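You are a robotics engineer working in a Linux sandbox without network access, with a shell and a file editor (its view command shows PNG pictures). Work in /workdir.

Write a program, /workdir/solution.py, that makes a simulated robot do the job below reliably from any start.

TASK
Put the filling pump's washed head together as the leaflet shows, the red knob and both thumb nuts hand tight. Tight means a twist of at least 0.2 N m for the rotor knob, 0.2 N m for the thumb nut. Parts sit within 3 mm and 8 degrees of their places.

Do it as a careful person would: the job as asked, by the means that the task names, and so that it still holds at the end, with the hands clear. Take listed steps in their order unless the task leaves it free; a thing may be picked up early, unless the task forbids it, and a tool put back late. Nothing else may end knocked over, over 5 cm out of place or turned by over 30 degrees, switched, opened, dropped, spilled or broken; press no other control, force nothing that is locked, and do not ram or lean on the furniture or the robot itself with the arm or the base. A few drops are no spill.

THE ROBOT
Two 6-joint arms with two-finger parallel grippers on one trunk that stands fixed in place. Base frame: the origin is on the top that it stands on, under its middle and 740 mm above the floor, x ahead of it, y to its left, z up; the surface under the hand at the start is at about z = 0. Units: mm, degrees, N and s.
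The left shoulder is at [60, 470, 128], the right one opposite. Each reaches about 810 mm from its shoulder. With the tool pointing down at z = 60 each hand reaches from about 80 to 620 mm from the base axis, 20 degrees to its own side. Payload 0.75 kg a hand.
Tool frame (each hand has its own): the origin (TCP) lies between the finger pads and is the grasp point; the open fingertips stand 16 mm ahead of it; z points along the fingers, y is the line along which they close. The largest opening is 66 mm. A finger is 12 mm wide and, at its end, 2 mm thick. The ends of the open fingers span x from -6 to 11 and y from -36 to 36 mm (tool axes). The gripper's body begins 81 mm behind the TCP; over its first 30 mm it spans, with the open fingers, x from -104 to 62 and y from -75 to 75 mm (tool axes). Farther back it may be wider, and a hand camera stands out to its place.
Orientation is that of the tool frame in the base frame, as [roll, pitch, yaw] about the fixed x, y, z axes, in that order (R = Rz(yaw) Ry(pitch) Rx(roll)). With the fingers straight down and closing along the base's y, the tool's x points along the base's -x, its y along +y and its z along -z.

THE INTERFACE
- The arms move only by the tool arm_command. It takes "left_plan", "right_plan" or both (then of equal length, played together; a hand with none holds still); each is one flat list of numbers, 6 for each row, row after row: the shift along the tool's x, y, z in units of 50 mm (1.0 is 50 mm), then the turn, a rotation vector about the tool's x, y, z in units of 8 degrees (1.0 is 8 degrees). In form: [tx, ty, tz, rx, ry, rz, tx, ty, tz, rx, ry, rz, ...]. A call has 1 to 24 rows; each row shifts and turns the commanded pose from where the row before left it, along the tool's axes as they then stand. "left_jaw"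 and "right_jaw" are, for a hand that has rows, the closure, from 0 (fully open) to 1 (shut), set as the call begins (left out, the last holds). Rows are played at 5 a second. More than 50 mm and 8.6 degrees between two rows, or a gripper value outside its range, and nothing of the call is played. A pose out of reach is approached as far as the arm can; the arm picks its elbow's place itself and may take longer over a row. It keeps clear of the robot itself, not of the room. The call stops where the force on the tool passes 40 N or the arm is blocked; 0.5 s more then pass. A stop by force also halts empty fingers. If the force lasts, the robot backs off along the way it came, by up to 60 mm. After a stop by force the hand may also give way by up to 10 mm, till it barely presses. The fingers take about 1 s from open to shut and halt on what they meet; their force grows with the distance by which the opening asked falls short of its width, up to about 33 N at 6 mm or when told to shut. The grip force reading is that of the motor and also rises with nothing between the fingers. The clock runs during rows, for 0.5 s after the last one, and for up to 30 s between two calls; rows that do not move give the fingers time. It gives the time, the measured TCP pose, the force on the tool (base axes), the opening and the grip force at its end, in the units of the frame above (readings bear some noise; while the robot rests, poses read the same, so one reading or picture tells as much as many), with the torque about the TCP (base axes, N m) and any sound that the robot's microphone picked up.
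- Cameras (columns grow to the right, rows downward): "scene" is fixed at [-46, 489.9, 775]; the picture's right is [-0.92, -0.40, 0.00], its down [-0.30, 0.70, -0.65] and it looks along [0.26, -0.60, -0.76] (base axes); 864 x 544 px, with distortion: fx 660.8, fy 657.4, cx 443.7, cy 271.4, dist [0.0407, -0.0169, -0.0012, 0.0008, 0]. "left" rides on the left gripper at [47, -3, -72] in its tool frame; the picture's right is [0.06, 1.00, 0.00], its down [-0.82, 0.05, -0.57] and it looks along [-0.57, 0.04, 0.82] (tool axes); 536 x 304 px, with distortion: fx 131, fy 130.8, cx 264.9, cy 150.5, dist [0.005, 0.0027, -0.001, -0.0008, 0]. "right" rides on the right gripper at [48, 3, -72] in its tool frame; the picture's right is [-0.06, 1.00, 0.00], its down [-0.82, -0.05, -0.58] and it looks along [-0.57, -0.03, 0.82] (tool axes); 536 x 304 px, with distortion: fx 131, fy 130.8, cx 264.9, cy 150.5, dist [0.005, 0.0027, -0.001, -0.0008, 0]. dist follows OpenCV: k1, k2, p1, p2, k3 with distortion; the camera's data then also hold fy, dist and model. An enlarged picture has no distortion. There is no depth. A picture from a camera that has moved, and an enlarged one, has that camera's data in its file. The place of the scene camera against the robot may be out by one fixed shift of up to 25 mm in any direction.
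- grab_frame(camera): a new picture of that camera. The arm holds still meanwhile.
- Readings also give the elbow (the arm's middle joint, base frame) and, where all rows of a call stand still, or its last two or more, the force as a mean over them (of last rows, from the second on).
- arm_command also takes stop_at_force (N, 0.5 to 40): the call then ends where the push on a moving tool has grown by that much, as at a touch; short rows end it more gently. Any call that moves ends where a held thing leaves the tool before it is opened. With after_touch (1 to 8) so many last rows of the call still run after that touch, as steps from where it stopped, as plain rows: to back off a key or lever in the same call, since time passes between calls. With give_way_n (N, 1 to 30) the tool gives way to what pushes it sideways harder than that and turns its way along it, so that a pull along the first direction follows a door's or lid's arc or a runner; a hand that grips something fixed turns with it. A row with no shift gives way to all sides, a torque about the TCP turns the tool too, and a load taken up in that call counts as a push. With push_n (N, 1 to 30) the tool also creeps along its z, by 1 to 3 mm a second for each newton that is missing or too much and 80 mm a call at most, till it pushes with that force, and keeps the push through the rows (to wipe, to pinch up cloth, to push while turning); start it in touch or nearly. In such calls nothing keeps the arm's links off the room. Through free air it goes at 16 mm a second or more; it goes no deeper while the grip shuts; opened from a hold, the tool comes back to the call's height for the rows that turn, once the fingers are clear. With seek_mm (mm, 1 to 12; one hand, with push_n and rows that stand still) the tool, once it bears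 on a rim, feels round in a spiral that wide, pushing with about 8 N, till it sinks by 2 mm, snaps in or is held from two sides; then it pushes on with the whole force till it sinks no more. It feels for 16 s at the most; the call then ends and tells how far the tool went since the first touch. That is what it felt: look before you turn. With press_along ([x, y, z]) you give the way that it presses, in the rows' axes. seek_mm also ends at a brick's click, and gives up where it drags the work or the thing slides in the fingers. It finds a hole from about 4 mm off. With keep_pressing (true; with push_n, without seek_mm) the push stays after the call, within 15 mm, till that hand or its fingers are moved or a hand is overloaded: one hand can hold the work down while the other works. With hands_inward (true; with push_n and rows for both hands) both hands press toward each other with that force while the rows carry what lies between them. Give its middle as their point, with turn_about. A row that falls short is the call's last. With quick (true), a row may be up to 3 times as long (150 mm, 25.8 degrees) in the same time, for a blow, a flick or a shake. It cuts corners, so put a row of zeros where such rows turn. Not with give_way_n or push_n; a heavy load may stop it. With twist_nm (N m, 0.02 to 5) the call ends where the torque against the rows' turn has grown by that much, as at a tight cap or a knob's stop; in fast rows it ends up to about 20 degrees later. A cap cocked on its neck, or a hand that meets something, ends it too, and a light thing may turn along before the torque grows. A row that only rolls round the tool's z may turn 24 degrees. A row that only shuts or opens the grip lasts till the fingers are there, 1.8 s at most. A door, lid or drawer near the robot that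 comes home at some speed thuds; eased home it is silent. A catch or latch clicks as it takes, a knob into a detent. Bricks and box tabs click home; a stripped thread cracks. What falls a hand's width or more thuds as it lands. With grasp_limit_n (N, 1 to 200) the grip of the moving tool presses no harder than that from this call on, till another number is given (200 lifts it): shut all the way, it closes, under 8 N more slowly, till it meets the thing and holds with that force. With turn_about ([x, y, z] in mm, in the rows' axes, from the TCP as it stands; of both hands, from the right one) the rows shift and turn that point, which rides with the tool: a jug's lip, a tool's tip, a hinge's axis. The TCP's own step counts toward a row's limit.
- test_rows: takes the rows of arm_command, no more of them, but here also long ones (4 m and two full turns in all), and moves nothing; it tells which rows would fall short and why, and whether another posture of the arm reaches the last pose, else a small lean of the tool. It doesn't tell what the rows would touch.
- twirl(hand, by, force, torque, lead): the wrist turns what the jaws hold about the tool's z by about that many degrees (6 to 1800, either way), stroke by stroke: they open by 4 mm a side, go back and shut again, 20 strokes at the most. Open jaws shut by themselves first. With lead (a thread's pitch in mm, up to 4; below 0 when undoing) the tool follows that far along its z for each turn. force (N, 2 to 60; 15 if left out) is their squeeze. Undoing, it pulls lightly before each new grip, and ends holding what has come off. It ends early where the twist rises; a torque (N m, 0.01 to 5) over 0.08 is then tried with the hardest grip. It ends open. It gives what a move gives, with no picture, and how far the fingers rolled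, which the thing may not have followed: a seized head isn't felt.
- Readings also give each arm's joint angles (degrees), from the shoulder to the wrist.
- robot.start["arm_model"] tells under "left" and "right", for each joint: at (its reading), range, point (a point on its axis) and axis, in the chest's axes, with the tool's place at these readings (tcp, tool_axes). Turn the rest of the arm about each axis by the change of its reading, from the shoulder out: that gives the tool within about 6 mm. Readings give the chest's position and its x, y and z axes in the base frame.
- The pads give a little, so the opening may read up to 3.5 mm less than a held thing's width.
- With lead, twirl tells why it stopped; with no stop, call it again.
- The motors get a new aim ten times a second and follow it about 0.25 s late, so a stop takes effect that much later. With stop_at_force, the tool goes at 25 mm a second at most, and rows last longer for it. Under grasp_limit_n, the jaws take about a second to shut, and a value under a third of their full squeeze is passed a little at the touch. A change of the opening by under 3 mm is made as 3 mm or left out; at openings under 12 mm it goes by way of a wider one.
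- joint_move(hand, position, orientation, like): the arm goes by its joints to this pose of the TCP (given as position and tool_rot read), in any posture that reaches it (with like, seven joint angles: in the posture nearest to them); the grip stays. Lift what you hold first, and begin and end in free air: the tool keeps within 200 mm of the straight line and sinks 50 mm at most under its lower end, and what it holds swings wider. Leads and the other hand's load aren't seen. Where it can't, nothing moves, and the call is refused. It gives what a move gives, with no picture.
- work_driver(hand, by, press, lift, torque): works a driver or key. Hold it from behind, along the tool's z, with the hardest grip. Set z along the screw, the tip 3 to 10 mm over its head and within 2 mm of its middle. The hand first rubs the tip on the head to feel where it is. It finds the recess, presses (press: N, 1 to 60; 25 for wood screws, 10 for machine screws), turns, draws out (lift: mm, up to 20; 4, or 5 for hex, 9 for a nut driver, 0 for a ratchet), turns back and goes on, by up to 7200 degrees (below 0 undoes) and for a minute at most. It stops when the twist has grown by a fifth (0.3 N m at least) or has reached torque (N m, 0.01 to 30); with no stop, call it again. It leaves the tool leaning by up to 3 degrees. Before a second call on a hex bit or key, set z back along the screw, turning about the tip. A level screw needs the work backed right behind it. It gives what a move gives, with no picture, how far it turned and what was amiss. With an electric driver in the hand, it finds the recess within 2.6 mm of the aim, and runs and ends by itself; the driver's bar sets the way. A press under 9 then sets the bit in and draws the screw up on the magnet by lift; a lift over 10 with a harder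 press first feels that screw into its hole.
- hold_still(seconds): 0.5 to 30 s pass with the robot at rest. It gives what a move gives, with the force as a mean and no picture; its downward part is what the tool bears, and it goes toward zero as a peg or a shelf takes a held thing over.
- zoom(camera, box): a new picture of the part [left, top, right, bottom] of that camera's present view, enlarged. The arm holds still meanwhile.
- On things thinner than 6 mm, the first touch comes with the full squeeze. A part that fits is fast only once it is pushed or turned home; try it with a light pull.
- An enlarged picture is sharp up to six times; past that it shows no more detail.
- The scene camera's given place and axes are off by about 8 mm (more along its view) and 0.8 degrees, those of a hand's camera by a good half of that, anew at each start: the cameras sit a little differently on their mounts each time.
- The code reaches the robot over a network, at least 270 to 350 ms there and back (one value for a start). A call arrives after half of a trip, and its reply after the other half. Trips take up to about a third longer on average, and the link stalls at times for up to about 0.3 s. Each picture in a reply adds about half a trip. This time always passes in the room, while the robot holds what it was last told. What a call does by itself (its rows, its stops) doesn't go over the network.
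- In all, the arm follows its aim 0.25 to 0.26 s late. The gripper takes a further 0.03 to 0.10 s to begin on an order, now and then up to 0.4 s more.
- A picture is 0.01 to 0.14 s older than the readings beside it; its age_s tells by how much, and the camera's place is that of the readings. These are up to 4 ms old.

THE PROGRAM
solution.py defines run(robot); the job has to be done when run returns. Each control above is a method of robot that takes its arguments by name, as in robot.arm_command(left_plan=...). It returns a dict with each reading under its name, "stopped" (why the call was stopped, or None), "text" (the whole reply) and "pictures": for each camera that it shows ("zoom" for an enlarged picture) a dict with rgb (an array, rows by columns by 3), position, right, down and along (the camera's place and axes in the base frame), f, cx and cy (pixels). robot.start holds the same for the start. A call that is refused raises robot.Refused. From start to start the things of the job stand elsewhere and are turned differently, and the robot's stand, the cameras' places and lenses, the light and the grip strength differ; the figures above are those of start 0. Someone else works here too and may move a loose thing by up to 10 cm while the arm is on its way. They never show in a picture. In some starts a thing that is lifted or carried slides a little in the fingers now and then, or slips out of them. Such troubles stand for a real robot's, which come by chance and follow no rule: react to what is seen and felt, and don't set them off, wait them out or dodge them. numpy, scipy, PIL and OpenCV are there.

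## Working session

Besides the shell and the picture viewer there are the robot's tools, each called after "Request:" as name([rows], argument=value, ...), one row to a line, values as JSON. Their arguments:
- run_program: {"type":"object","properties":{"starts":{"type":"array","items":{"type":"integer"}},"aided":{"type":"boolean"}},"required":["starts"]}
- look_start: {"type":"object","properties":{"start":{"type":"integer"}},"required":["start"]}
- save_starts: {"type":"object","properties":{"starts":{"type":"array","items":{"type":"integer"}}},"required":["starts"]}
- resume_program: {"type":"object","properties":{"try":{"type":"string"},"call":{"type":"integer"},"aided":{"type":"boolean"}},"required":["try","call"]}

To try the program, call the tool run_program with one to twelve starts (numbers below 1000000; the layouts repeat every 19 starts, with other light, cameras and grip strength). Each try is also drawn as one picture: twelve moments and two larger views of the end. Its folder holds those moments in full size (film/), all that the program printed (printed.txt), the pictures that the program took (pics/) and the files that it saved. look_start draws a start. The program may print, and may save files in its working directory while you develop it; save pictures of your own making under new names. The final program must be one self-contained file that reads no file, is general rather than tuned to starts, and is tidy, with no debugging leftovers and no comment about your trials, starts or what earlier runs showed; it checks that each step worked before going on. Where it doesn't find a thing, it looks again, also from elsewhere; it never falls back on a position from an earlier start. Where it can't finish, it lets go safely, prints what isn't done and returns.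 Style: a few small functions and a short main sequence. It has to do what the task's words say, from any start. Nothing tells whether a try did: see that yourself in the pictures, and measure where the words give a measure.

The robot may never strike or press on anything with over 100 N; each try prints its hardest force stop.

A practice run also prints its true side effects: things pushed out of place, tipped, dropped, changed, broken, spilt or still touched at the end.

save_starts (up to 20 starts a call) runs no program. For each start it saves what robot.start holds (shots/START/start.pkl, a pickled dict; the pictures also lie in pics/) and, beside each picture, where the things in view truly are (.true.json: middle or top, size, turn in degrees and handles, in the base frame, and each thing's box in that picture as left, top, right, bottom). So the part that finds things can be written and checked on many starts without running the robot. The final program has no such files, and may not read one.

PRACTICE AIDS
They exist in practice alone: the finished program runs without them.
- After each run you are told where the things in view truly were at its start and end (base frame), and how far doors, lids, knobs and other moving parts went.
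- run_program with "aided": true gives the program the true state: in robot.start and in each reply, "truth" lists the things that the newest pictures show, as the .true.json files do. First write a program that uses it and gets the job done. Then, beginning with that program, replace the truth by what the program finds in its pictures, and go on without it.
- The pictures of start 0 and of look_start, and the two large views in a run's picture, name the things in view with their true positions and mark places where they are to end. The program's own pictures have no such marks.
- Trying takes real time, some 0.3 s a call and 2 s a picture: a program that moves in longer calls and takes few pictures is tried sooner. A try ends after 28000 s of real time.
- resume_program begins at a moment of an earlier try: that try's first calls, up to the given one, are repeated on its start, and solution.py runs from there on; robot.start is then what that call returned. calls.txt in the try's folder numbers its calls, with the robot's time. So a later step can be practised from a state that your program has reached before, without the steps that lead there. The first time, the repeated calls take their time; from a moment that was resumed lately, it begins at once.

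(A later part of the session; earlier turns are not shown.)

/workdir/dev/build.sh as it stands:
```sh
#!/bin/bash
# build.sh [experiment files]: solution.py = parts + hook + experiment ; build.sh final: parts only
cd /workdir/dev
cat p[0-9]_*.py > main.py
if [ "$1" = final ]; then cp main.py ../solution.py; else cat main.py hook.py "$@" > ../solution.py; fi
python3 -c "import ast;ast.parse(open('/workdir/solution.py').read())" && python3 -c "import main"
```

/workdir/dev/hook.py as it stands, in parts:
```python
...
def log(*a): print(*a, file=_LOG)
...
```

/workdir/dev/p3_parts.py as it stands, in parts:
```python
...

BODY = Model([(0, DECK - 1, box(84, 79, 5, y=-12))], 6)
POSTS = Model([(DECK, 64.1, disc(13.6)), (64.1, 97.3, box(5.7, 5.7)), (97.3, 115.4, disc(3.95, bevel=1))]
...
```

Request:
run_program(starts=[0,1,2,4,5,6,8,10,11,12,17,18], aided=true)

```text
start 0: the program ran to its end; ended at 72 s after 37 calls; force stops 0; side effects: none; picture: runs/007_start0/film.png
truly, at the start (base frame, mm): filling pump middle [224.0, -56.0, 62.0], turned -94.0 degrees; pump rotor middle [340.0, 197.0, 24.0], turned 84.0 degrees; pump roller middle [100.0, 205.0, 8.0], turned 92.0 degrees; pump roller middle [211.0, 192.0, 16.0], turned -113.0 degrees; pump roller middle [102.0, 125.0, 8.0], turned 98.0 degrees; pump roller middle [135.0, 90.0, 16.0], turned -170.0 degrees; rotor disc middle [332.0, 88.0, 10.0], turned 81.0 degrees; tube track middle [305.0, -282.0, 29.0], turned 176.0 degrees; pump cover middle [118.0, -265.0, 18.0], turned 144.0 degrees; rotor knob middle [211.0, 123.0, 16.0], turned -180.0 degrees; thumb nut middle [208.0, 269.0, 8.0], turned 119.0 degrees; thumb nut middle [265.0, 132.0, 13.0], turned 81.0 degrees; rotor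 parts board middle [225.0, 165.0, 8.0], turned -90.0 degrees; filling pump leaflet middle [521.0, -120.0, 133.0], turned -92.0 degrees; teal t-shirt middle [493.0, 378.0, 44.0], its own corners (two of the hem, then the upper outer ends) [[587.0, 386.0, 4.0], [482.0, 359.0, 2.0], [573.0, 507.0, 12.0], [562.0, 318.0, 1.0]], the middle of its top edge [383.0, 410.0, 5.0], 12% lying open; track parts board middle [235.0, -265.0, 3.0], turned -90.0 degrees
truly, at the end (base frame, mm): filling pump middle [224.0, -56.0, 62.0], turned -94.0 degrees; pump rotor middle [340.0, 197.0, 24.0], turned 84.0 degrees; pump roller middle [100.0, 205.0, 8.0], turned 92.0 degrees; pump roller middle [211.0, 192.0, 16.0], turned -113.0 degrees; pump roller middle [102.0, 125.0, 8.0], turned 98.0 degrees; pump roller middle [135.0, 90.0, 16.0], turned -170.0 degrees; rotor disc middle [332.0, 88.0, 10.0], turned 81.0 degrees; tube track middle [305.0, -282.0, 29.0], turned 176.0 degrees; pump cover middle [118.0, -265.0, 18.0], turned 144.0 degrees; rotor knob middle [211.0, 123.0, 16.0], turned -180.0 degrees; thumb nut middle [208.0, 269.0, 8.0], turned 119.0 degrees; thumb nut middle [265.0, 132.0, 13.0], turned 81.0 degrees; track parts board middle [235.0, -265.0, 3.0], turned -90.0 degrees; teal t-shirt middle [493.0, 378.0, 44.0], its own corners (two of the hem, then the upper outer ends) [[587.0, 386.0, 4.0], [482.0, 359.0, 2.0], [573.0, 507.0, 12.0], [562.0, 318.0, 1.0]], the middle of its top edge [383.0, 410.0, 5.0], 12% lying open; green t-shirt middle [482.0, -494.0, 46.0], its own corners (two of the hem, then the upper outer ends) [[383.0, -451.0, 2.0], [415.0, -469.0, 1.0], [385.0, -533.0, 30.0], [385.0, -519.0, 4.0]], the middle of its top edge [540.0, -515.0, 79.0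], 12% lying open; rotor parts board middle [225.0, 165.0, 8.0], turned -90.0 degrees
scene [np.float64(0.54), np.float64(0.54), np.float64(0.53), np.float64(0.51)] [12.9  6.8  3.9] [ 0.1 -0.5 -0.5]
pump [  0.5 -13.3   0. ] [ 0.   0.  -0.2] [array([-0. , -0.2,  0.2,  0.7, -0.1, -2. ]), array([ 0.1, -0.3, -0.1, -1.5, -0.3, -0.6])]

start 1: the program ran to its end; ended at 69 s after 37 calls; force stops 0; side effects: none; picture: runs/007_start1/film.png
truly, at the start (base frame, mm): filling pump middle [171.0, 41.0, 62.0], turned 98.0 degrees; pump rotor middle [280.0, 310.0, 26.0], turned -78.0 degrees; pump roller middle [111.0, 366.0, 10.0], turned -24.0 degrees; pump roller middle [172.0, 262.0, 16.0], turned 81.0 degrees; pump roller middle [98.0, 272.0, 8.0], turned 106.0 degrees; pump roller middle [173.0, 350.0, 16.0], turned 96.0 degrees; rotor disc middle [263.0, 205.0, 11.0], turned 179.0 degrees; tube track middle [304.0, -165.0, 29.0], turned -90.0 degrees; pump cover middle [190.0, -138.0, 19.0], turned -74.0 degrees; rotor knob middle [217.0, 325.0, 16.0], turned -90.0 degrees; thumb nut middle [217.0, 265.0, 13.0], turned -90.0 degrees; thumb nut middle [124.0, 319.0, 13.0], turned 176.0 degrees; green t-shirt middle [481.0, -394.0, 46.0], its own corners (two of the hem, then the upper outer ends) [[383.0, -351.0, 2.0], [415.0, -370.0, 1.0], [385.0, -434.0, 30.0], [385.0, -419.0, 4.0]], the middle of its top edge [540.0, -415.0, 79.0], 12% lying open; rotor parts board middle [225.0, 265.0, 8.0], turned -90.0 degrees; teal t-shirt middle [493.0, 477.0, 44.0], its own corners (two of the hem, then the upper outer ends) [[587.0, 486.0, 4.0], [483.0, 458.0, 2.0], [574.0, 606.0, 12.0], [562.0, 418.0, 1.0]], the middle of its top edge [383.0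, 510.0, 5.0], 12% lying open; track parts board middle [235.0, -165.0, 3.0], turned -90.0 degrees
truly, at the end (base frame, mm): filling pump middle [171.0, 41.0, 62.0], turned 98.0 degrees; pump rotor middle [280.0, 310.0, 26.0], turned -78.0 degrees; pump roller middle [111.0, 366.0, 10.0], turned -24.0 degrees; pump roller middle [172.0, 262.0, 16.0], turned 81.0 degrees; pump roller middle [98.0, 272.0, 8.0], turned 106.0 degrees; pump roller middle [173.0, 350.0, 16.0], turned 96.0 degrees; rotor disc middle [263.0, 205.0, 11.0], turned 179.0 degrees; tube track middle [304.0, -165.0, 29.0], turned -90.0 degrees; pump cover middle [190.0, -138.0, 19.0], turned -74.0 degrees; rotor knob middle [217.0, 325.0, 16.0], turned -90.0 degrees; thumb nut middle [217.0, 265.0, 13.0], turned -90.0 degrees; thumb nut middle [124.0, 319.0, 13.0], turned 176.0 degrees; green t-shirt middle [481.0, -394.0, 46.0], its own corners (two of the hem, then the upper outer ends) [[383.0, -351.0, 2.0], [415.0, -370.0, 1.0], [385.0, -434.0, 30.0], [385.0, -419.0, 4.0]], the middle of its top edge [540.0, -415.0, 79.0], 12% lying open; rotor parts board middle [225.0, 265.0, 8.0], turned -90.0 degrees; teal t-shirt middle [493.0, 477.0, 44.0], its own corners (two of the hem, then the upper outer ends) [[587.0, 486.0, 4.0], [483.0, 458.0, 2.0], [574.0, 606.0, 12.0], [562.0, 418.0, 1.0]], the middle of its top edge [383.0, 510.0, 5.0], 12% lying open; track parts board middle [235.0, -165.0, 3.0], turned -90.0 degrees
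scene [np.float64(0.55), np.float64(0.55), np.float64(0.51), np.float64(0.51)] [ 10.7 -22.4  16.9] [ 0.7 -0.9  0.7]
pump [  0.2 -12.4   0. ] [0.  0.  0.1] [array([ 1.3,  0.5, -0.3, -1.6, -2.1, -1.2]), array([ 1.2, -0.4,  0.4, -2.5,  0.1,  0.9])]

start 2: the program ran to its end; ended at 66 s after 37 calls; force stops 0; side effects: none; picture: runs/007_start2/film.png
truly, at the start (base frame, mm): filling pump middle [221.0, -60.0, 62.0], turned -86.0 degrees; pump rotor middle [323.0, 237.0, 26.0], turned -58.0 degrees; pump roller middle [141.0, 207.0, 16.0], turned 170.0 degrees; pump roller middle [126.0, 98.0, 16.0], turned 170.0 degrees; pump roller middle [108.0, 268.0, 8.0], turned 52.0 degrees; pump roller middle [179.0, 259.0, 16.0], turned -124.0 degrees; rotor disc middle [237.0, 110.0, 11.0], turned -96.0 degrees; tube track middle [304.0, -265.0, 29.0], turned -90.0 degrees; pump cover middle [141.0, -323.0, 19.0], turned 138.0 degrees; rotor knob middle [231.0, 290.0, 12.0], turned -175.0 degrees; thumb nut middle [186.0, 186.0, 13.0], turned -70.0 degrees; thumb nut middle [170.0, 118.0, 13.0], turned 141.0 degrees; teal t-shirt middle [493.0, 377.0, 44.0], its own corners (two of the hem, then the upper outer ends) [[587.0, 386.0, 4.0], [483.0, 358.0, 2.0], [574.0, 506.0, 12.0], [562.0, 318.0, 1.0]], the middle of its top edge [383.0, 410.0, 5.0], 12% lying open; green t-shirt middle [481.0, -494.0, 46.0], its own corners (two of the hem, then the upper outer ends) [[383.0, -451.0, 2.0], [415.0, -470.0, 1.0], [385.0, -534.0, 30.0], [385.0, -519.0, 4.0]], the middle of its top edge [540.0, -515.0, 79.0], 12% lying open; rotor parts board middle [225.0, 165.0, 8.0], turned -90.0 degrees; track parts board middle [235.0, -265.0, 3.0], turned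 -90.0 degrees
truly, at the end (base frame, mm): filling pump middle [221.0, -60.0, 62.0], turned -86.0 degrees; pump rotor middle [323.0, 237.0, 26.0], turned -58.0 degrees; pump roller middle [141.0, 207.0, 16.0], turned 170.0 degrees; pump roller middle [126.0, 98.0, 16.0], turned 170.0 degrees; pump roller middle [108.0, 268.0, 8.0], turned 52.0 degrees; pump roller middle [179.0, 259.0, 16.0], turned -124.0 degrees; rotor disc middle [237.0, 110.0, 11.0], turned -96.0 degrees; tube track middle [304.0, -265.0, 29.0], turned -90.0 degrees; pump cover middle [141.0, -323.0, 19.0], turned 138.0 degrees; rotor knob middle [231.0, 290.0, 12.0], turned -175.0 degrees; thumb nut middle [186.0, 186.0, 13.0], turned -70.0 degrees; thumb nut middle [170.0, 118.0, 13.0], turned 141.0 degrees; teal t-shirt middle [493.0, 377.0, 44.0], its own corners (two of the hem, then the upper outer ends) [[587.0, 386.0, 4.0], [483.0, 358.0, 2.0], [574.0, 506.0, 12.0], [562.0, 318.0, 1.0]], the middle of its top edge [383.0, 410.0, 5.0], 12% lying open; track parts board middle [235.0, -265.0, 3.0], turned -90.0 degrees; green t-shirt middle [481.0, -494.0, 46.0], its own corners (two of the hem, then the upper outer ends) [[383.0, -451.0, 2.0], [415.0, -470.0, 1.0], [385.0, -534.0, 30.0], [385.0, -519.0, 4.0]], the middle of its top edge [540.0, -515.0, 79.0], 12% lying open; rotor parts board middle [225.0, 165.0, 8.0], turned -90.0 degrees
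scene [np.float64(0.56), np.float64(0.56), np.float64(0.55), np.float64(0.44)] [ 25.8   1.6 -14. ] [ 0.  -1.  -0.2]
pump [-2.4 -9.5  0. ] [0.  0.  0.9] [array([ 1.4, -0.1,  0.2, -0.6, -3.2, -4.3]), array([-0.3, -0.1, -0.1,  1.1, -0.1,  1. ])]

start 4: the program ran to its end; ended at 68 s after 37 calls; force stops 0; side effects: none; picture: runs/007_start4/film.png
truly, at the start (base frame, mm): filling pump middle [225.0, -50.0, 62.0], turned -90.0 degrees; pump rotor middle [130.0, 262.0, 25.0], turned -141.0 degrees; pump roller middle [216.0, 116.0, 16.0], turned 52.0 degrees; pump roller middle [349.0, 213.0, 8.0], turned 89.0 degrees; pump roller middle [204.0, 54.0, 8.0], turned 176.0 degrees; pump roller middle [165.0, 97.0, 16.0], turned -90.0 degrees; rotor disc middle [280.0, 120.0, 11.0], turned -110.0 degrees; tube track middle [304.0, -281.0, 29.0], turned 92.0 degrees; pump cover middle [158.0, -261.0, 19.0], turned 55.0 degrees; rotor knob middle [217.0, 225.0, 16.0], turned -90.0 degrees; thumb nut middle [112.0, 159.0, 10.0], turned 116.0 degrees; thumb nut middle [112.0, 107.0, 10.0], turned 154.0 degrees; filling pump leaflet middle [518.0, -13.0, 133.0], turned -92.0 degrees; rotor parts board middle [225.0, 165.0, 8.0], turned -90.0 degrees; track parts board middle [239.0, -267.0, 3.0], turned -82.0 degrees; teal t-shirt middle [493.0, 377.0, 44.0], its own corners (two of the hem, then the upper outer ends) [[587.0, 386.0, 4.0], [483.0, 358.0, 2.0], [574.0, 506.0, 12.0], [562.0, 318.0, 1.0]], the middle of its top edge [383.0, 410.0, 5.0], 12% lying open
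truly, at the end (base frame, mm): filling pump middle [225.0, -50.0, 62.0], turned -90.0 degrees; pump rotor middle [130.0, 262.0, 25.0], turned -141.0 degrees; pump roller middle [216.0, 116.0, 16.0], turned 52.0 degrees; pump roller middle [349.0, 213.0, 8.0], turned 89.0 degrees; pump roller middle [204.0, 54.0, 8.0], turned 176.0 degrees; pump roller middle [165.0, 97.0, 16.0], turned -90.0 degrees; rotor disc middle [280.0, 120.0, 11.0], turned -110.0 degrees; tube track middle [304.0, -281.0, 29.0], turned 92.0 degrees; pump cover middle [158.0, -261.0, 19.0], turned 55.0 degrees; rotor knob middle [217.0, 225.0, 16.0], turned -90.0 degrees; thumb nut middle [112.0, 159.0, 10.0], turned 116.0 degrees; thumb nut middle [112.0, 107.0, 10.0], turned 154.0 degrees; teal t-shirt middle [493.0, 377.0, 44.0], its own corners (two of the hem, then the upper outer ends) [[587.0, 386.0, 4.0], [483.0, 358.0, 2.0], [574.0, 506.0, 12.0], [562.0, 318.0, 1.0]], the middle of its top edge [383.0, 410.0, 5.0], 12% lying open; track parts board middle [239.0, -267.0, 3.0], turned -82.0 degrees; green t-shirt middle [481.0, -494.0, 46.0], its own corners (two of the hem, then the upper outer ends) [[383.0, -451.0, 2.0], [415.0, -470.0, 1.0], [385.0, -534.0, 30.0], [385.0, -519.0, 4.0]], the middle of its top edge [540.0, -515.0, 79.0], 12% lying open; rotor parts board middle [225.0, 165.0, 8.0], turned -90.0 degrees
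scene [np.float64(0.58), np.float64(0.49), np.float64(0.48), np.float64(0.47)] [-4.5  1.2  1.9] [-0.1 -0.5 -0.3]
pump [  0.8 -16.9   0. ] [0.  0.  0.4] [array([ 1.4, -0.4,  0.4, -1.3, -1. , -0.4]), array([ 0.9, -0.4, -0.2, -3.1,  1.8, -1.6])]

start 5: the program ran to its end; ended at 68 s after 37 calls; force stops 0; side effects: none; picture: runs/007_start5/film.png
truly, at the start (base frame, mm): filling pump middle [225.0, -50.0, 62.0], turned -90.0 degrees; pump rotor middle [280.0, 210.0, 26.0], turned -78.0 degrees; pump roller middle [220.0, 55.0, 8.0], turned 5.0 degrees; pump roller middle [99.0, 102.0, 8.0], turned 93.0 degrees; pump roller middle [107.0, 122.0, 8.0], turned 128.0 degrees; pump roller middle [164.0, 257.0, 16.0], turned -11.0 degrees; rotor disc middle [329.0, 119.0, 11.0], turned 167.0 degrees; tube track middle [289.0, -228.0, 29.0], turned 76.0 degrees; pump cover middle [143.0, -267.0, 19.0], turned 57.0 degrees; rotor knob middle [206.0, 197.0, 16.0], turned 32.0 degrees; thumb nut middle [113.0, 201.0, 10.0], turned 82.0 degrees; thumb nut middle [217.0, 105.0, 13.0], turned -90.0 degrees; teal t-shirt middle [493.0, 377.0, 44.0], its own corners (two of the hem, then the upper outer ends) [[587.0, 386.0, 4.0], [483.0, 358.0, 2.0], [574.0, 506.0, 12.0], [562.0, 318.0, 1.0]], the middle of its top edge [383.0, 410.0, 5.0], 12% lying open; filling pump leaflet middle [492.0, -118.0, 133.0], turned -91.0 degrees; rotor parts board middle [225.0, 165.0, 8.0], turned -90.0 degrees; track parts board middle [235.0, -265.0, 3.0], turned -90.0 degrees
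truly, at the end (base frame, mm): filling pump middle [225.0, -50.0, 62.0], turned -90.0 degrees; pump rotor middle [280.0, 210.0, 26.0], turned -78.0 degrees; pump roller middle [220.0, 55.0, 8.0], turned 5.0 degrees; pump roller middle [99.0, 102.0, 8.0], turned 93.0 degrees; pump roller middle [107.0, 122.0, 8.0], turned 128.0 degrees; pump roller middle [164.0, 257.0, 16.0], turned -11.0 degrees; rotor disc middle [329.0, 119.0, 11.0], turned 167.0 degrees; tube track middle [289.0, -228.0, 29.0], turned 76.0 degrees; pump cover middle [143.0, -267.0, 19.0], turned 57.0 degrees; rotor knob middle [206.0, 197.0, 16.0], turned 32.0 degrees; thumb nut middle [113.0, 201.0, 10.0], turned 82.0 degrees; thumb nut middle [217.0, 105.0, 13.0], turned -90.0 degrees; teal t-shirt middle [493.0, 377.0, 44.0], its own corners (two of the hem, then the upper outer ends) [[587.0, 386.0, 4.0], [483.0, 358.0, 2.0], [574.0, 506.0, 12.0], [562.0, 318.0, 1.0]], the middle of its top edge [383.0, 410.0, 5.0], 12% lying open; track parts board middle [235.0, -265.0, 3.0], turned -90.0 degrees; green t-shirt middle [481.0, -494.0, 46.0], its own corners (two of the hem, then the upper outer ends) [[383.0, -451.0, 2.0], [415.0, -470.0, 1.0], [385.0, -534.0, 30.0], [385.0, -519.0, 4.0]], the middle of its top edge [540.0, -515.0, 79.0], 12% lying open; rotor parts board middle [225.0, 165.0, 8.0], turned -90.0 degrees
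scene [np.float64(0.54), np.float64(0.51), np.float64(0.44), np.float64(0.44)] [ 29.3   6.1 -11.4] [-0.4 -0.4 -2.1]
pump [  1.8 -14.    0. ] [0.  0.  0.2] [array([ 0.6,  0.1,  0.3, -1.4, -0.4,  4. ]), array([ 1. , -0.3,  0.2, -3.3,  0.2,  3.3])]

start 6: the program ran to its end; ended at 67 s after 37 calls; force stops 0; side effects: none; picture: runs/007_start6/film.png
truly, at the start (base frame, mm): filling pump middle [225.0, 0.0, 62.0], turned -90.0 degrees; pump rotor middle [315.0, 303.0, 26.0], turned -53.0 degrees; pump roller middle [327.0, 226.0, 16.0], turned 126.0 degrees; pump roller middle [126.0, 247.0, 16.0], turned -90.0 degrees; pump roller middle [135.0, 320.0, 10.0], turned -180.0 degrees; pump roller middle [246.0, 254.0, 16.0], turned 46.0 degrees; rotor disc middle [297.0, 135.0, 11.0], turned 58.0 degrees; tube track middle [292.0, -166.0, 29.0], turned 98.0 degrees; pump cover middle [120.0, -204.0, 19.0], turned 90.0 degrees; rotor knob middle [93.0, 213.0, 12.0], turned 79.0 degrees; thumb nut middle [169.0, 266.0, 13.0], turned -43.0 degrees; thumb nut middle [193.0, 144.0, 13.0], turned -173.0 degrees; teal t-shirt middle [493.0, 427.0, 44.0], its own corners (two of the hem, then the upper outer ends) [[587.0, 436.0, 4.0], [483.0, 408.0, 2.0], [574.0, 556.0, 12.0], [562.0, 368.0, 1.0]], the middle of its top edge [383.0, 460.0, 5.0], 12% lying open; rotor parts board middle [225.0, 215.0, 8.0], turned -90.0 degrees; green t-shirt middle [481.0, -444.0, 46.0], its own corners (two of the hem, then the upper outer ends) [[383.0, -401.0, 2.0], [415.0, -420.0, 1.0], [385.0, -484.0, 30.0], [385.0, -469.0, 4.0]], the middle of its top edge [540.0, -465.0, 79.0], 12% lying open; track parts board middle [235.0, -215.0, 3.0], turned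 -90.0 degrees
truly, at the end (base frame, mm): filling pump middle [225.0, 0.0, 62.0], turned -90.0 degrees; pump rotor middle [315.0, 303.0, 26.0], turned -53.0 degrees; pump roller middle [327.0, 226.0, 16.0], turned 126.0 degrees; pump roller middle [126.0, 247.0, 16.0], turned -90.0 degrees; pump roller middle [135.0, 320.0, 10.0], turned -180.0 degrees; pump roller middle [246.0, 254.0, 16.0], turned 46.0 degrees; rotor disc middle [297.0, 135.0, 11.0], turned 58.0 degrees; tube track middle [292.0, -166.0, 29.0], turned 98.0 degrees; pump cover middle [120.0, -204.0, 19.0], turned 90.0 degrees; rotor knob middle [93.0, 213.0, 12.0], turned 79.0 degrees; thumb nut middle [169.0, 266.0, 13.0], turned -43.0 degrees; thumb nut middle [193.0, 144.0, 13.0], turned -173.0 degrees; green t-shirt middle [481.0, -444.0, 46.0], its own corners (two of the hem, then the upper outer ends) [[383.0, -401.0, 2.0], [415.0, -420.0, 1.0], [385.0, -484.0, 30.0], [385.0, -469.0, 4.0]], the middle of its top edge [540.0, -465.0, 79.0], 12% lying open; teal t-shirt middle [493.0, 427.0, 44.0], its own corners (two of the hem, then the upper outer ends) [[587.0, 436.0, 4.0], [483.0, 408.0, 2.0], [574.0, 556.0, 12.0], [562.0, 368.0, 1.0]], the middle of its top edge [383.0, 460.0, 5.0], 12% lying open; track parts board middle [235.0, -215.0, 3.0], turned -90.0 degrees; rotor parts board middle [225.0, 215.0, 8.0], turned -90.0 degrees
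scene [np.float64(0.62), np.float64(0.53), np.float64(0.52), np.float64(0.47)] [  1.5 -19.1  12.6] [-0.8  0.3  0.4]
pump [  0.8 -12.3   0. ] [0.  0.  0.4] [array([ 2.5,  0.8, -0.6, -5. , -1.4,  0.8]), array([-0.5,  0.2, -0. ,  0.4, -1. ,  2.6])]

start 8: the program ran to its end; ended at 67 s after 37 calls; force stops 0; side effects: none; picture: runs/007_start8/film.png
truly, at the start (base frame, mm): filling pump middle [340.0, 4.0, 62.0], turned -6.0 degrees; pump rotor middle [404.0, 291.0, 26.0], turned -10.0 degrees; pump roller middle [261.0, 126.0, 16.0], turned 33.0 degrees; pump roller middle [257.0, 291.0, 16.0], turned 141.0 degrees; pump roller middle [368.0, 230.0, 16.0], turned -106.0 degrees; pump roller middle [221.0, 149.0, 16.0], turned -164.0 degrees; rotor disc middle [380.0, 170.0, 11.0], turned -110.0 degrees; tube track middle [404.0, -215.0, 29.0], turned -90.0 degrees; pump cover middle [253.0, -258.0, 19.0], turned 176.0 degrees; rotor knob middle [254.0, 227.0, 16.0], turned 77.0 degrees; thumb nut middle [316.0, 228.0, 13.0], turned 95.0 degrees; thumb nut middle [303.0, 151.0, 13.0], turned -149.0 degrees; teal t-shirt middle [593.0, 427.0, 44.0], its own corners (two of the hem, then the upper outer ends) [[687.0, 436.0, 4.0], [583.0, 408.0, 2.0], [674.0, 556.0, 12.0], [662.0, 368.0, 1.0]], the middle of its top edge [483.0, 460.0, 5.0], 12% lying open; rotor parts board middle [325.0, 215.0, 8.0], turned -90.0 degrees; green t-shirt middle [581.0, -444.0, 46.0], its own corners (two of the hem, then the upper outer ends) [[483.0, -401.0, 2.0], [515.0, -420.0, 1.0], [485.0, -484.0, 30.0], [485.0, -469.0, 4.0]], the middle of its top edge [640.0, -465.0, 79.0], 12% lying open; track parts board middle [335.0, -215.0, 3.0], turned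 -90.0 degrees
truly, at the end (base frame, mm): filling pump middle [340.0, 4.0, 62.0], turned -6.0 degrees; pump rotor middle [404.0, 291.0, 26.0], turned -10.0 degrees; pump roller middle [261.0, 126.0, 16.0], turned 33.0 degrees; pump roller middle [257.0, 291.0, 16.0], turned 141.0 degrees; pump roller middle [368.0, 230.0, 16.0], turned -106.0 degrees; pump roller middle [221.0, 149.0, 16.0], turned -164.0 degrees; rotor disc middle [380.0, 170.0, 11.0], turned -110.0 degrees; tube track middle [404.0, -215.0, 29.0], turned -90.0 degrees; pump cover middle [253.0, -258.0, 19.0], turned 176.0 degrees; rotor knob middle [254.0, 227.0, 16.0], turned 77.0 degrees; thumb nut middle [316.0, 228.0, 13.0], turned 95.0 degrees; thumb nut middle [303.0, 151.0, 13.0], turned -149.0 degrees; rotor parts board middle [325.0, 215.0, 8.0], turned -90.0 degrees; track parts board middle [335.0, -215.0, 3.0], turned -90.0 degrees; green t-shirt middle [581.0, -444.0, 46.0], its own corners (two of the hem, then the upper outer ends) [[483.0, -401.0, 2.0], [515.0, -420.0, 1.0], [485.0, -484.0, 30.0], [485.0, -469.0, 4.0]], the middle of its top edge [640.0, -465.0, 79.0], 12% lying open; teal t-shirt middle [593.0, 427.0, 44.0], its own corners (two of the hem, then the upper outer ends) [[687.0, 436.0, 4.0], [583.0, 408.0, 2.0], [674.0, 556.0, 12.0], [662.0, 368.0, 1.0]], the middle of its top edge [483.0, 460.0, 5.0], 12% lying open
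scene [np.float64(0.57), np.float64(0.57), np.float64(0.57), np.float64(0.43)] [-20.3  -4.4  11.7] [ 0.7  0.8 -0.8]
pump [  3.6 -11.8   0. ] [0.  0.  0.5] [array([ 1. ,  0.8, -0.7, -2.8, -0.8, -0.3]), array([ 0.9,  0.1, -0.4, -1.8,  0. ,  2.1])]

start 10: the program ran to its end; ended at 68 s after 37 calls; force stops 0; side effects: none; picture: runs/007_start10/film.png
truly, at the start (base frame, mm): filling pump middle [275.0, -50.0, 62.0], turned -90.0 degrees; pump rotor middle [330.0, 210.0, 26.0], turned -78.0 degrees; pump roller middle [373.0, 268.0, 10.0], turned -159.0 degrees; pump roller middle [265.0, 125.0, 16.0], turned -132.0 degrees; pump roller middle [210.0, 278.0, 8.0], turned 10.0 degrees; pump roller middle [304.0, 51.0, 8.0], turned 178.0 degrees; rotor disc middle [375.0, 80.0, 11.0], turned -99.0 degrees; tube track middle [365.0, -228.0, 29.0], turned 77.0 degrees; pump cover middle [210.0, -293.0, 19.0], turned 137.0 degrees; rotor knob middle [267.0, 225.0, 16.0], turned -90.0 degrees; thumb nut middle [171.0, 188.0, 13.0], turned 144.0 degrees; thumb nut middle [251.0, 168.0, 13.0], turned 99.0 degrees; rotor parts board middle [275.0, 165.0, 8.0], turned -90.0 degrees; filling pump leaflet middle [556.0, 23.0, 133.0], turned -90.0 degrees; track parts board middle [287.0, -267.0, 3.0], turned -93.0 degrees; teal t-shirt middle [543.0, 378.0, 44.0], its own corners (two of the hem, then the upper outer ends) [[637.0, 386.0, 4.0], [532.0, 359.0, 2.0], [623.0, 507.0, 12.0], [612.0, 318.0, 1.0]], the middle of its top edge [433.0, 410.0, 5.0], 12% lying open
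truly, at the end (base frame, mm): filling pump middle [275.0, -50.0, 62.0], turned -90.0 degrees; pump rotor middle [330.0, 210.0, 26.0], turned -78.0 degrees; pump roller middle [373.0, 268.0, 10.0], turned -159.0 degrees; pump roller middle [265.0, 125.0, 16.0], turned -132.0 degrees; pump roller middle [210.0, 278.0, 8.0], turned 10.0 degrees; pump roller middle [304.0, 51.0, 8.0], turned 178.0 degrees; rotor disc middle [375.0, 80.0, 11.0], turned -99.0 degrees; tube track middle [365.0, -228.0, 29.0], turned 77.0 degrees; pump cover middle [210.0, -293.0, 19.0], turned 137.0 degrees; rotor knob middle [267.0, 225.0, 16.0], turned -90.0 degrees; thumb nut middle [171.0, 188.0, 13.0], turned 144.0 degrees; thumb nut middle [251.0, 168.0, 13.0], turned 99.0 degrees; track parts board middle [287.0, -267.0, 3.0], turned -93.0 degrees; teal t-shirt middle [543.0, 378.0, 44.0], its own corners (two of the hem, then the upper outer ends) [[637.0, 386.0, 4.0], [532.0, 359.0, 2.0], [623.0, 507.0, 12.0], [612.0, 318.0, 1.0]], the middle of its top edge [433.0, 410.0, 5.0], 12% lying open; green t-shirt middle [532.0, -494.0, 46.0], its own corners (two of the hem, then the upper outer ends) [[433.0, -451.0, 2.0], [465.0, -469.0, 1.0], [435.0, -533.0, 30.0], [435.0, -519.0, 4.0]], the middle of its top edge [590.0, -515.0, 79.0], 12% lying open; rotor parts board middle [275.0, 165.0, 8.0], turned -90.0 degrees
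scene [np.float64(0.57), np.float64(0.57), np.float64(0.55), np.float64(0.54)] [-21.7   0.7  16.8] [0.1 1.  0.7]
pump [ -1.  -14.2   0. ] [0.  0.  0.3] [array([-0.1, -0.3,  0.3,  1.1, -0.5, -0.2]), array([ 0.8,  0. ,  0.1, -1.2,  1.6,  1.8])]

start 11: the program ran to its end; ended at 71 s after 37 calls; force stops 0; side effects: none; picture: runs/007_start11/film.png
truly, at the start (base frame, mm): filling pump middle [225.0, -50.0, 62.0], turned -90.0 degrees; pump rotor middle [316.0, 244.0, 26.0], turned -14.0 degrees; pump roller middle [187.0, 85.0, 16.0], turned -67.0 degrees; pump roller middle [102.0, 240.0, 8.0], turned -84.0 degrees; pump roller middle [222.0, 125.0, 16.0], turned 108.0 degrees; pump roller middle [133.0, 104.0, 16.0], turned 47.0 degrees; rotor disc middle [298.0, 95.0, 11.0], turned 24.0 degrees; tube track middle [304.0, -265.0, 29.0], turned -90.0 degrees; pump cover middle [166.0, -230.0, 19.0], turned -58.0 degrees; rotor knob middle [244.0, 202.0, 16.0], turned 2.0 degrees; thumb nut middle [321.0, 162.0, 13.0], turned 63.0 degrees; thumb nut middle [111.0, 176.0, 8.0], turned -62.0 degrees; filling pump leaflet middle [497.0, -27.0, 133.0], turned -92.0 degrees; rotor parts board middle [225.0, 165.0, 8.0], turned -90.0 degrees; teal t-shirt middle [493.0, 377.0, 44.0], its own corners (two of the hem, then the upper outer ends) [[587.0, 386.0, 4.0], [483.0, 358.0, 2.0], [574.0, 506.0, 12.0], [562.0, 318.0, 1.0]], the middle of its top edge [383.0, 410.0, 5.0], 12% lying open; track parts board middle [235.0, -265.0, 3.0], turned -90.0 degrees
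truly, at the end (base frame, mm): filling pump middle [225.0, -50.0, 62.0], turned -90.0 degrees; pump rotor middle [316.0, 244.0, 26.0], turned -14.0 degrees; pump roller middle [187.0, 85.0, 16.0], turned -67.0 degrees; pump roller middle [102.0, 240.0, 8.0], turned -84.0 degrees; pump roller middle [222.0, 125.0, 16.0], turned 108.0 degrees; pump roller middle [133.0, 104.0, 16.0], turned 47.0 degrees; rotor disc middle [298.0, 95.0, 11.0], turned 24.0 degrees; tube track middle [304.0, -265.0, 29.0], turned -90.0 degrees; pump cover middle [166.0, -230.0, 19.0], turned -58.0 degrees; rotor knob middle [244.0, 202.0, 16.0], turned 2.0 degrees; thumb nut middle [321.0, 162.0, 13.0], turned 63.0 degrees; thumb nut middle [111.0, 176.0, 8.0], turned -62.0 degrees; teal t-shirt middle [493.0, 377.0, 44.0], its own corners (two of the hem, then the upper outer ends) [[587.0, 386.0, 4.0], [483.0, 358.0, 2.0], [574.0, 506.0, 12.0], [562.0, 318.0, 1.0]], the middle of its top edge [383.0, 410.0, 5.0], 12% lying open; track parts board middle [235.0, -265.0, 3.0], turned -90.0 degrees; green t-shirt middle [481.0, -494.0, 46.0], its own corners (two of the hem, then the upper outer ends) [[383.0, -451.0, 2.0], [415.0, -470.0, 1.0], [385.0, -534.0, 30.0], [385.0, -519.0, 4.0]], the middle of its top edge [540.0, -515.0, 79.0], 12% lying open; rotor parts board middle [225.0, 165.0, 8.0], turned -90.0 degrees
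scene [np.float64(0.56), np.float64(0.56), np.float64(0.56), np.float64(0.56)] [45.5 28.7 -4.3] [-0.8 -1.3 -1.7]
pump [ -0.5 -14.5   0. ] [ 0.  0. -0.] [array([ 0.5, -0.8,  0.8,  1.2, -1.7, -2.4]), array([ 0.3, -0.3,  0. , -1.3,  0.4, -0.8])]

start 12: the program ran to its end; ended at 68 s after 37 calls; force stops 0; side effects: none; picture: runs/007_start12/film.png
truly, at the start (base frame, mm): filling pump middle [224.0, -51.0, 62.0], turned -85.0 degrees; pump rotor middle [328.0, 199.0, 26.0], turned 22.0 degrees; pump roller middle [108.0, 118.0, 8.0], turned 90.0 degrees; pump roller middle [255.0, 202.0, 16.0], turned -149.0 degrees; pump roller middle [165.0, 258.0, 16.0], turned 93.0 degrees; pump roller middle [112.0, 255.0, 10.0], turned -47.0 degrees; rotor disc middle [281.0, 117.0, 11.0], turned -111.0 degrees; tube track middle [329.0, -230.0, 29.0], turned 91.0 degrees; pump cover middle [118.0, -279.0, 18.0], turned 149.0 degrees; rotor knob middle [207.0, 285.0, 12.0], turned 10.0 degrees; thumb nut middle [156.0, 79.0, 13.0], turned -91.0 degrees; thumb nut middle [218.0, 104.0, 13.0], turned -91.0 degrees; filling pump leaflet middle [499.0, -73.0, 133.0], turned -95.0 degrees; rotor parts board middle [227.0, 164.0, 8.0], turned -91.0 degrees; teal t-shirt middle [493.0, 377.0, 44.0], its own corners (two of the hem, then the upper outer ends) [[587.0, 386.0, 4.0], [483.0, 358.0, 2.0], [574.0, 506.0, 12.0], [562.0, 318.0, 1.0]], the middle of its top edge [383.0, 410.0, 5.0], 12% lying open; track parts board middle [235.0, -265.0, 3.0], turned -90.0 degrees
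truly, at the end (base frame, mm): filling pump middle [224.0, -51.0, 62.0], turned -85.0 degrees; pump rotor middle [328.0, 199.0, 26.0], turned 22.0 degrees; pump roller middle [108.0, 118.0, 8.0], turned 90.0 degrees; pump roller middle [255.0, 202.0, 16.0], turned -149.0 degrees; pump roller middle [165.0, 258.0, 16.0], turned 93.0 degrees; pump roller middle [112.0, 255.0, 10.0], turned -47.0 degrees; rotor disc middle [281.0, 117.0, 11.0], turned -111.0 degrees; tube track middle [329.0, -230.0, 29.0], turned 91.0 degrees; pump cover middle [118.0, -279.0, 18.0], turned 149.0 degrees; rotor knob middle [207.0, 285.0, 12.0], turned 10.0 degrees; thumb nut middle [156.0, 79.0, 13.0], turned -91.0 degrees; thumb nut middle [218.0, 104.0, 13.0], turned -91.0 degrees; track parts board middle [235.0, -265.0, 3.0], turned -90.0 degrees; teal t-shirt middle [493.0, 377.0, 44.0], its own corners (two of the hem, then the upper outer ends) [[587.0, 386.0, 4.0], [483.0, 358.0, 2.0], [574.0, 506.0, 12.0], [562.0, 318.0, 1.0]], the middle of its top edge [383.0, 410.0, 5.0], 12% lying open; green t-shirt middle [481.0, -494.0, 46.0], its own corners (two of the hem, then the upper outer ends) [[383.0, -451.0, 2.0], [415.0, -470.0, 1.0], [385.0, -534.0, 30.0], [385.0, -519.0, 4.0]], the middle of its top edge [540.0, -515.0, 79.0], 12% lying open; rotor parts board middle [227.0, 164.0, 8.0], turned -91.0 degrees
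scene [np.float64(0.54), np.float64(0.54), np.float64(0.38), np.float64(0.38)] [27.2 -8.4  1.1] [ 0.4 -1.4 -2.8]
pump [  1.6 -10.8   0. ] [ 0.   0.  -0.1] [array([-0.9,  0.2,  0.4,  1.6,  0.1, -2.2]), array([ 0.5, -0.3, -0.2, -1.9, -0.4, -1.1])]

start 17: the program ran to its end; ended at 67 s after 37 calls; force stops 0; side effects: none; picture: runs/007_start17/film.png
truly, at the start (base frame, mm): filling pump middle [352.0, -51.0, 62.0], turned 167.0 degrees; pump rotor middle [394.0, 216.0, 26.0], turned -145.0 degrees; pump roller middle [205.0, 185.0, 8.0], turned 91.0 degrees; pump roller middle [210.0, 133.0, 10.0], turned -92.0 degrees; pump roller middle [265.0, 142.0, 16.0], turned -90.0 degrees; pump roller middle [215.0, 270.0, 10.0], turned 100.0 degrees; rotor disc middle [380.0, 120.0, 11.0], turned -110.0 degrees; tube track middle [398.0, -283.0, 29.0], turned 58.0 degrees; pump cover middle [269.0, -317.0, 19.0], turned -86.0 degrees; rotor knob middle [295.0, 225.0, 16.0], turned 111.0 degrees; thumb nut middle [317.0, 165.0, 13.0], turned -90.0 degrees; thumb nut middle [295.0, 100.0, 13.0], turned 20.0 degrees; rotor parts board middle [325.0, 165.0, 8.0], turned -90.0 degrees; track parts board middle [335.0, -261.0, 3.0], turned -90.0 degrees; filling pump leaflet middle [592.0, -47.0, 133.0], turned -89.0 degrees; teal t-shirt middle [593.0, 377.0, 44.0], its own corners (two of the hem, then the upper outer ends) [[687.0, 386.0, 4.0], [583.0, 358.0, 2.0], [674.0, 506.0, 12.0], [662.0, 318.0, 1.0]], the middle of its top edge [483.0, 410.0, 5.0], 12% lying open
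truly, at the end (base frame, mm): filling pump middle [352.0, -51.0, 62.0], turned 167.0 degrees; pump rotor middle [394.0, 216.0, 26.0], turned -145.0 degrees; pump roller middle [205.0, 185.0, 8.0], turned 91.0 degrees; pump roller middle [210.0, 133.0, 10.0], turned -92.0 degrees; pump roller middle [265.0, 142.0, 16.0], turned -90.0 degrees; pump roller middle [215.0, 270.0, 10.0], turned 100.0 degrees; rotor disc middle [380.0, 120.0, 11.0], turned -110.0 degrees; tube track middle [398.0, -283.0, 29.0], turned 58.0 degrees; pump cover middle [269.0, -317.0, 19.0], turned -86.0 degrees; rotor knob middle [295.0, 225.0, 16.0], turned 111.0 degrees; thumb nut middle [317.0, 165.0, 13.0], turned -90.0 degrees; thumb nut middle [295.0, 100.0, 13.0], turned 20.0 degrees; track parts board middle [335.0, -261.0, 3.0], turned -90.0 degrees; rotor parts board middle [325.0, 165.0, 8.0], turned -90.0 degrees; teal t-shirt middle [593.0, 377.0, 44.0], its own corners (two of the hem, then the upper outer ends) [[687.0, 386.0, 4.0], [583.0, 358.0, 2.0], [674.0, 506.0, 12.0], [662.0, 318.0, 1.0]], the middle of its top edge [483.0, 410.0, 5.0], 12% lying open; green t-shirt middle [581.0, -494.0, 46.0], its own corners (two of the hem, then the upper outer ends) [[483.0, -451.0, 2.0], [515.0, -470.0, 1.0], [485.0, -534.0, 30.0], [485.0, -519.0, 4.0]], the middle of its top edge [640.0, -515.0, 79.0], 12% lying open
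scene [np.float64(0.59), np.float64(0.42), np.float64(0.42), np.float64(0.38)] [-8.5 21.4 18.9] [ 1.  -0.7 -0.4]
pump [-2.5 -9.8  0. ] [ 0.   0.  -0.8] [array([-0.7, -0.4,  0.4,  0.7, -0.1, -3.1]), array([ 1. ,  0.1, -0.6, -3.3, -0.5,  1. ])]

start 18: the program ran to its end; ended at 69 s after 39 calls; force stops 0; side effects: none; picture: runs/007_start18/film.png
truly, at the start (base frame, mm): filling pump middle [183.0, 2.0, 62.0], turned -173.0 degrees; pump rotor middle [280.0, 260.0, 26.0], turned -78.0 degrees; pump roller middle [165.0, 282.0, 16.0], turned -90.0 degrees; pump roller middle [142.0, 139.0, 16.0], turned -97.0 degrees; pump roller middle [174.0, 204.0, 16.0], turned 166.0 degrees; pump roller middle [126.0, 221.0, 16.0], turned -44.0 degrees; rotor disc middle [296.0, 170.0, 11.0], turned 79.0 degrees; tube track middle [304.0, -204.0, 29.0], turned -90.0 degrees; pump cover middle [163.0, -288.0, 19.0], turned 146.0 degrees; rotor knob middle [125.0, 332.0, 12.0], turned -161.0 degrees; thumb nut middle [217.0, 215.0, 13.0], turned -90.0 degrees; thumb nut middle [184.0, 151.0, 13.0], turned -122.0 degrees; teal t-shirt middle [493.0, 427.0, 44.0], its own corners (two of the hem, then the upper outer ends) [[587.0, 436.0, 4.0], [483.0, 408.0, 2.0], [574.0, 556.0, 12.0], [562.0, 368.0, 1.0]], the middle of its top edge [383.0, 460.0, 5.0], 12% lying open; green t-shirt middle [481.0, -444.0, 46.0], its own corners (two of the hem, then the upper outer ends) [[383.0, -401.0, 2.0], [415.0, -420.0, 1.0], [385.0, -484.0, 30.0], [385.0, -469.0, 4.0]], the middle of its top edge [540.0, -465.0, 79.0], 12% lying open; rotor parts board middle [225.0, 215.0, 8.0], turned -90.0 degrees; filling pump leaflet middle [501.0, 48.0, 133.0],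 turned -86.0 degrees
truly, at the end (base frame, mm): filling pump middle [183.0, 2.0, 62.0], turned -173.0 degrees; pump rotor middle [280.0, 260.0, 26.0], turned -78.0 degrees; pump roller middle [165.0, 282.0, 16.0], turned -90.0 degrees; pump roller middle [142.0, 139.0, 16.0], turned -97.0 degrees; pump roller middle [174.0, 204.0, 16.0], turned 166.0 degrees; pump roller middle [126.0, 221.0, 16.0], turned -44.0 degrees; rotor disc middle [296.0, 170.0, 11.0], turned 79.0 degrees; tube track middle [304.0, -204.0, 29.0], turned -90.0 degrees; pump cover middle [163.0, -288.0, 19.0], turned 146.0 degrees; rotor knob middle [125.0, 332.0, 12.0], turned -161.0 degrees; thumb nut middle [217.0, 215.0, 13.0], turned -90.0 degrees; thumb nut middle [184.0, 151.0, 13.0], turned -122.0 degrees; green t-shirt middle [481.0, -444.0, 46.0], its own corners (two of the hem, then the upper outer ends) [[383.0, -401.0, 2.0], [415.0, -420.0, 1.0], [385.0, -484.0, 30.0], [385.0, -469.0, 4.0]], the middle of its top edge [540.0, -465.0, 79.0], 12% lying open; teal t-shirt middle [493.0, 427.0, 44.0], its own corners (two of the hem, then the upper outer ends) [[587.0, 436.0, 4.0], [483.0, 408.0, 2.0], [574.0, 556.0, 12.0], [562.0, 368.0, 1.0]], the middle of its top edge [383.0, 460.0, 5.0], 12% lying open; rotor parts board middle [225.0, 215.0, 8.0], turned -90.0 degrees; track parts board middle [235.0, -204.0, 3.0], turned -90.0 degrees
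scene [np.float64(0.56), np.float64(0.38), np.float64(0.33), np.float64(0.26)] [ 2.1 -6.5  4.2] [ 0.5 -1.  -0.2]
pump [ 12.2 -12.7   0. ] [0.  0.  0.1] [array([ 3.4, -0.3, -0.1, -5.2, -0.2, -0.5]), array([-1.1, -0.1,  0.2,  1.7,  1.6, -2.4])]
```

```bash
cd /workdir
sed -i 's/box(84, 79, 5, y=-12)/box(84, 79, 5)/' dev/p3_parts.py; grep -h "POSTS" runs/007_start*/log.txt | awk '{printf "%s ", $3}'; echo; tail -qn1 runs/007_start*/log.txt | head -3; head -30 runs/007_start0/log.txt | cut -c1-220; python3 dev/mont.py 3 /tmp/m.png runs/007_start5/v0{12,13,14,15,16,17}.jpg runs/007_start4/v0{15,16,17}.jpg
```

```text
0.67 0.74 0.64 0.69 0.63 0.64 0.60 0.73 0.78 0.78 0.74 0.72 0.70 0.66 0.61 0.73 0.68 0.76 0.64 0.74 0.65 0.72 0.69 0.75 0.65 0.75 0.64 0.72 0.72 0.74 0.68 0.78 0.66 0.76 0.64 0.72 0.71 0.70 0.65 0.77 0.75 0.83 0.67 0.71 0.72 0.74 0.70 0.76 0.73 0.73 0.59 0.61 0.68 0.62 0.52 0.67 0.64 0.71 0.78 0.67 0.77 0.65 0.71 0.64 0.74 0.67 0.80 0.69 0.73 0.69 0.74 0.70 0.77 0.65 0.75 0.61 0.68 0.69 0.68 0.65 0.76 0.72 0.75 0.66 0.74 0.71 0.75 0.69 0.77 0.67 0.75 0.63 0.60 0.71 0.66 0.65 0.75 
real 89 cpu 4
real 89 cpu 4
real 87 cpu 3
    v1 Fingers 0.91 at [281.4 -54.9 256.2] tilt 179.3 yaw -179.7
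    v2 Fingers 0.93 at [320.1 268.7 255.6] tilt 179.5 yaw -179.8
  #3 4.2 arm_c right_plan=11 | [299.9, -399.1, 198.1] F [6.1, 1.9, 1.5] M [0.01, -0.1, -0.03] g 66.0 0.1  
  #4 6.3 arm_c left_plan=6 | [301.9, 398.8, 200.2] F [6.4, -2.4, 3.2] M [0.11, 0.3, 0.04] g 66.0 0.1  
    v3 PUMP 0.54 at [229.9 -68.7  65.9] tilt 0.5 yaw -94.5
  #6 11.0 arm_c right_plan=11 | [219.9, -116.2, 189.5] F [-1.5, -3.7, -0.2] M [-0.22, 0.17, 0.0] g 66.0 0.1  
    v4 POSTS 0.67 at [226.1 -56.3  92.7] tilt 0.2 yaw -95.9
  #8 15.5 arm_c right_plan=13 | [242.7, -93.8, 169.6] F [0.5, 1.4, 3.8] M [-0.23, 0.11, 0.13] g 66.0 0.1  
    v5 POSTS 0.74 at [225.8 -57.1  92.1] tilt 0.6 yaw -96.0
  #10 19.6 arm_c right_plan=12 | [167.3, -201.3, 247.6] F [-0.1, 3.3, 2.7] M [-0.26, -0.01, -0.02] g 66.0 0.1  
    v6 POSTS 0.64 at [223.4 -57.6  93.4] tilt 0.5 yaw -94.9
  #12 23.6 arm_c right_plan=12 | [186.7, -73.2, 171.3] F [0.0, 1.2, 5.0] M [-0.2, 0.11, -0.12] g 66.0 0.2  
    v7 POSTS 0.69 at [223.5 -55.9  95. ] tilt 0.5 yaw -94.4
  #14 27.9 arm_c right_plan=13 | [301.2, -399.9, 200.3] F [6.2, 2.2, 2.8] M [-0.01, -0.21, 0.0] g 66.0 0.1  
  #15 31.5 arm_c left_plan=14 | [207.7, -7.4, 185.3] F [-1.9, 9.5, -2.5] M [0.21, 0.11, 0.01] g 66.0 0.0  
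    v8 POSTS 0.63 at [227.4 -52.8  89.1] tilt 2.1 yaw -95.2
  #17 35.8 arm_c left_plan=12 | [189.3, -38.6, 167.3] F [-0.2, -1.5, 4.0] M [0.23, 0.12, 0.15] g 66.0 0.1  
    v9 POSTS 0.64 at [222.9 -55.9  93.3] tilt 0.2 yaw -94.4
  #19 40.1 arm_c left_plan=13 | [178.5, 91.1, 238.9] F [1.1, -6.9, 4.5] M [0.34, 0.01, 0.0] g 66.0 0.1  
    v10 POSTS 0.60 at [222.9 -53.8  93.2] tilt 0.3 yaw -94.1
  #21 44.4 arm_c left_plan=13 | [244.2, -14.3, 154.6] F [0.4, -1.2, 4.4] M [0.29, 0.05, -0.12] g 66.0 0.1  
    v11 POSTS 0.73 at [223.3 -57.3  93.8] tilt 0.3 yaw -93.7
  #23 50.4 arm_c left_plan=21 | [301.7, 405.2, 194.6] F [4.6, -1.1, 1.7] M [-0.04, 0.13, -0.04] g 66.0 0.0  
survey from 12
  #24 52.7 arm_c right_plan=7 | [389.0, -217.7, 187.6] F [-8.1, -6.6, -3.4] M [0.04, 0.08, -0.01] g 66.0 0.1  
  #26 55.2 arm_c right_plan=5 | [263.7, -213.6, 187.8] F [6.9, 7.9, 3.5] M [-0.17, 0.12, 0.04] g 66.0 0.1  
  #28 57.8 arm_c right_plan=6 | [133.1, -213.7, 190.6] F [2.1, 7.0, 2.4] M [0.21, 0.03, -0.02] g 66.0 0.2  
  #30 61.0 arm_c right_plan=8 | [302.7, -400.3, 198.0] F [2.2, 0.7, -1.8] M [0.04, -0.3, 0.01] g 66.0 0.1  
  #31 63.3 arm_c left_plan=7 | [389.7, 218.9, 182.2] F [-8.6, 6.8, -4.0] M [-0.27, -0.19, 0.0] g 66.0 0.1  
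  #33 65.8 arm_c left_plan=5 | [265.6, 215.1, 182.6] F [6.8, -6.9, 2.4] M [0.18, 0.26, 0.05] g 66.0 0.0  
```

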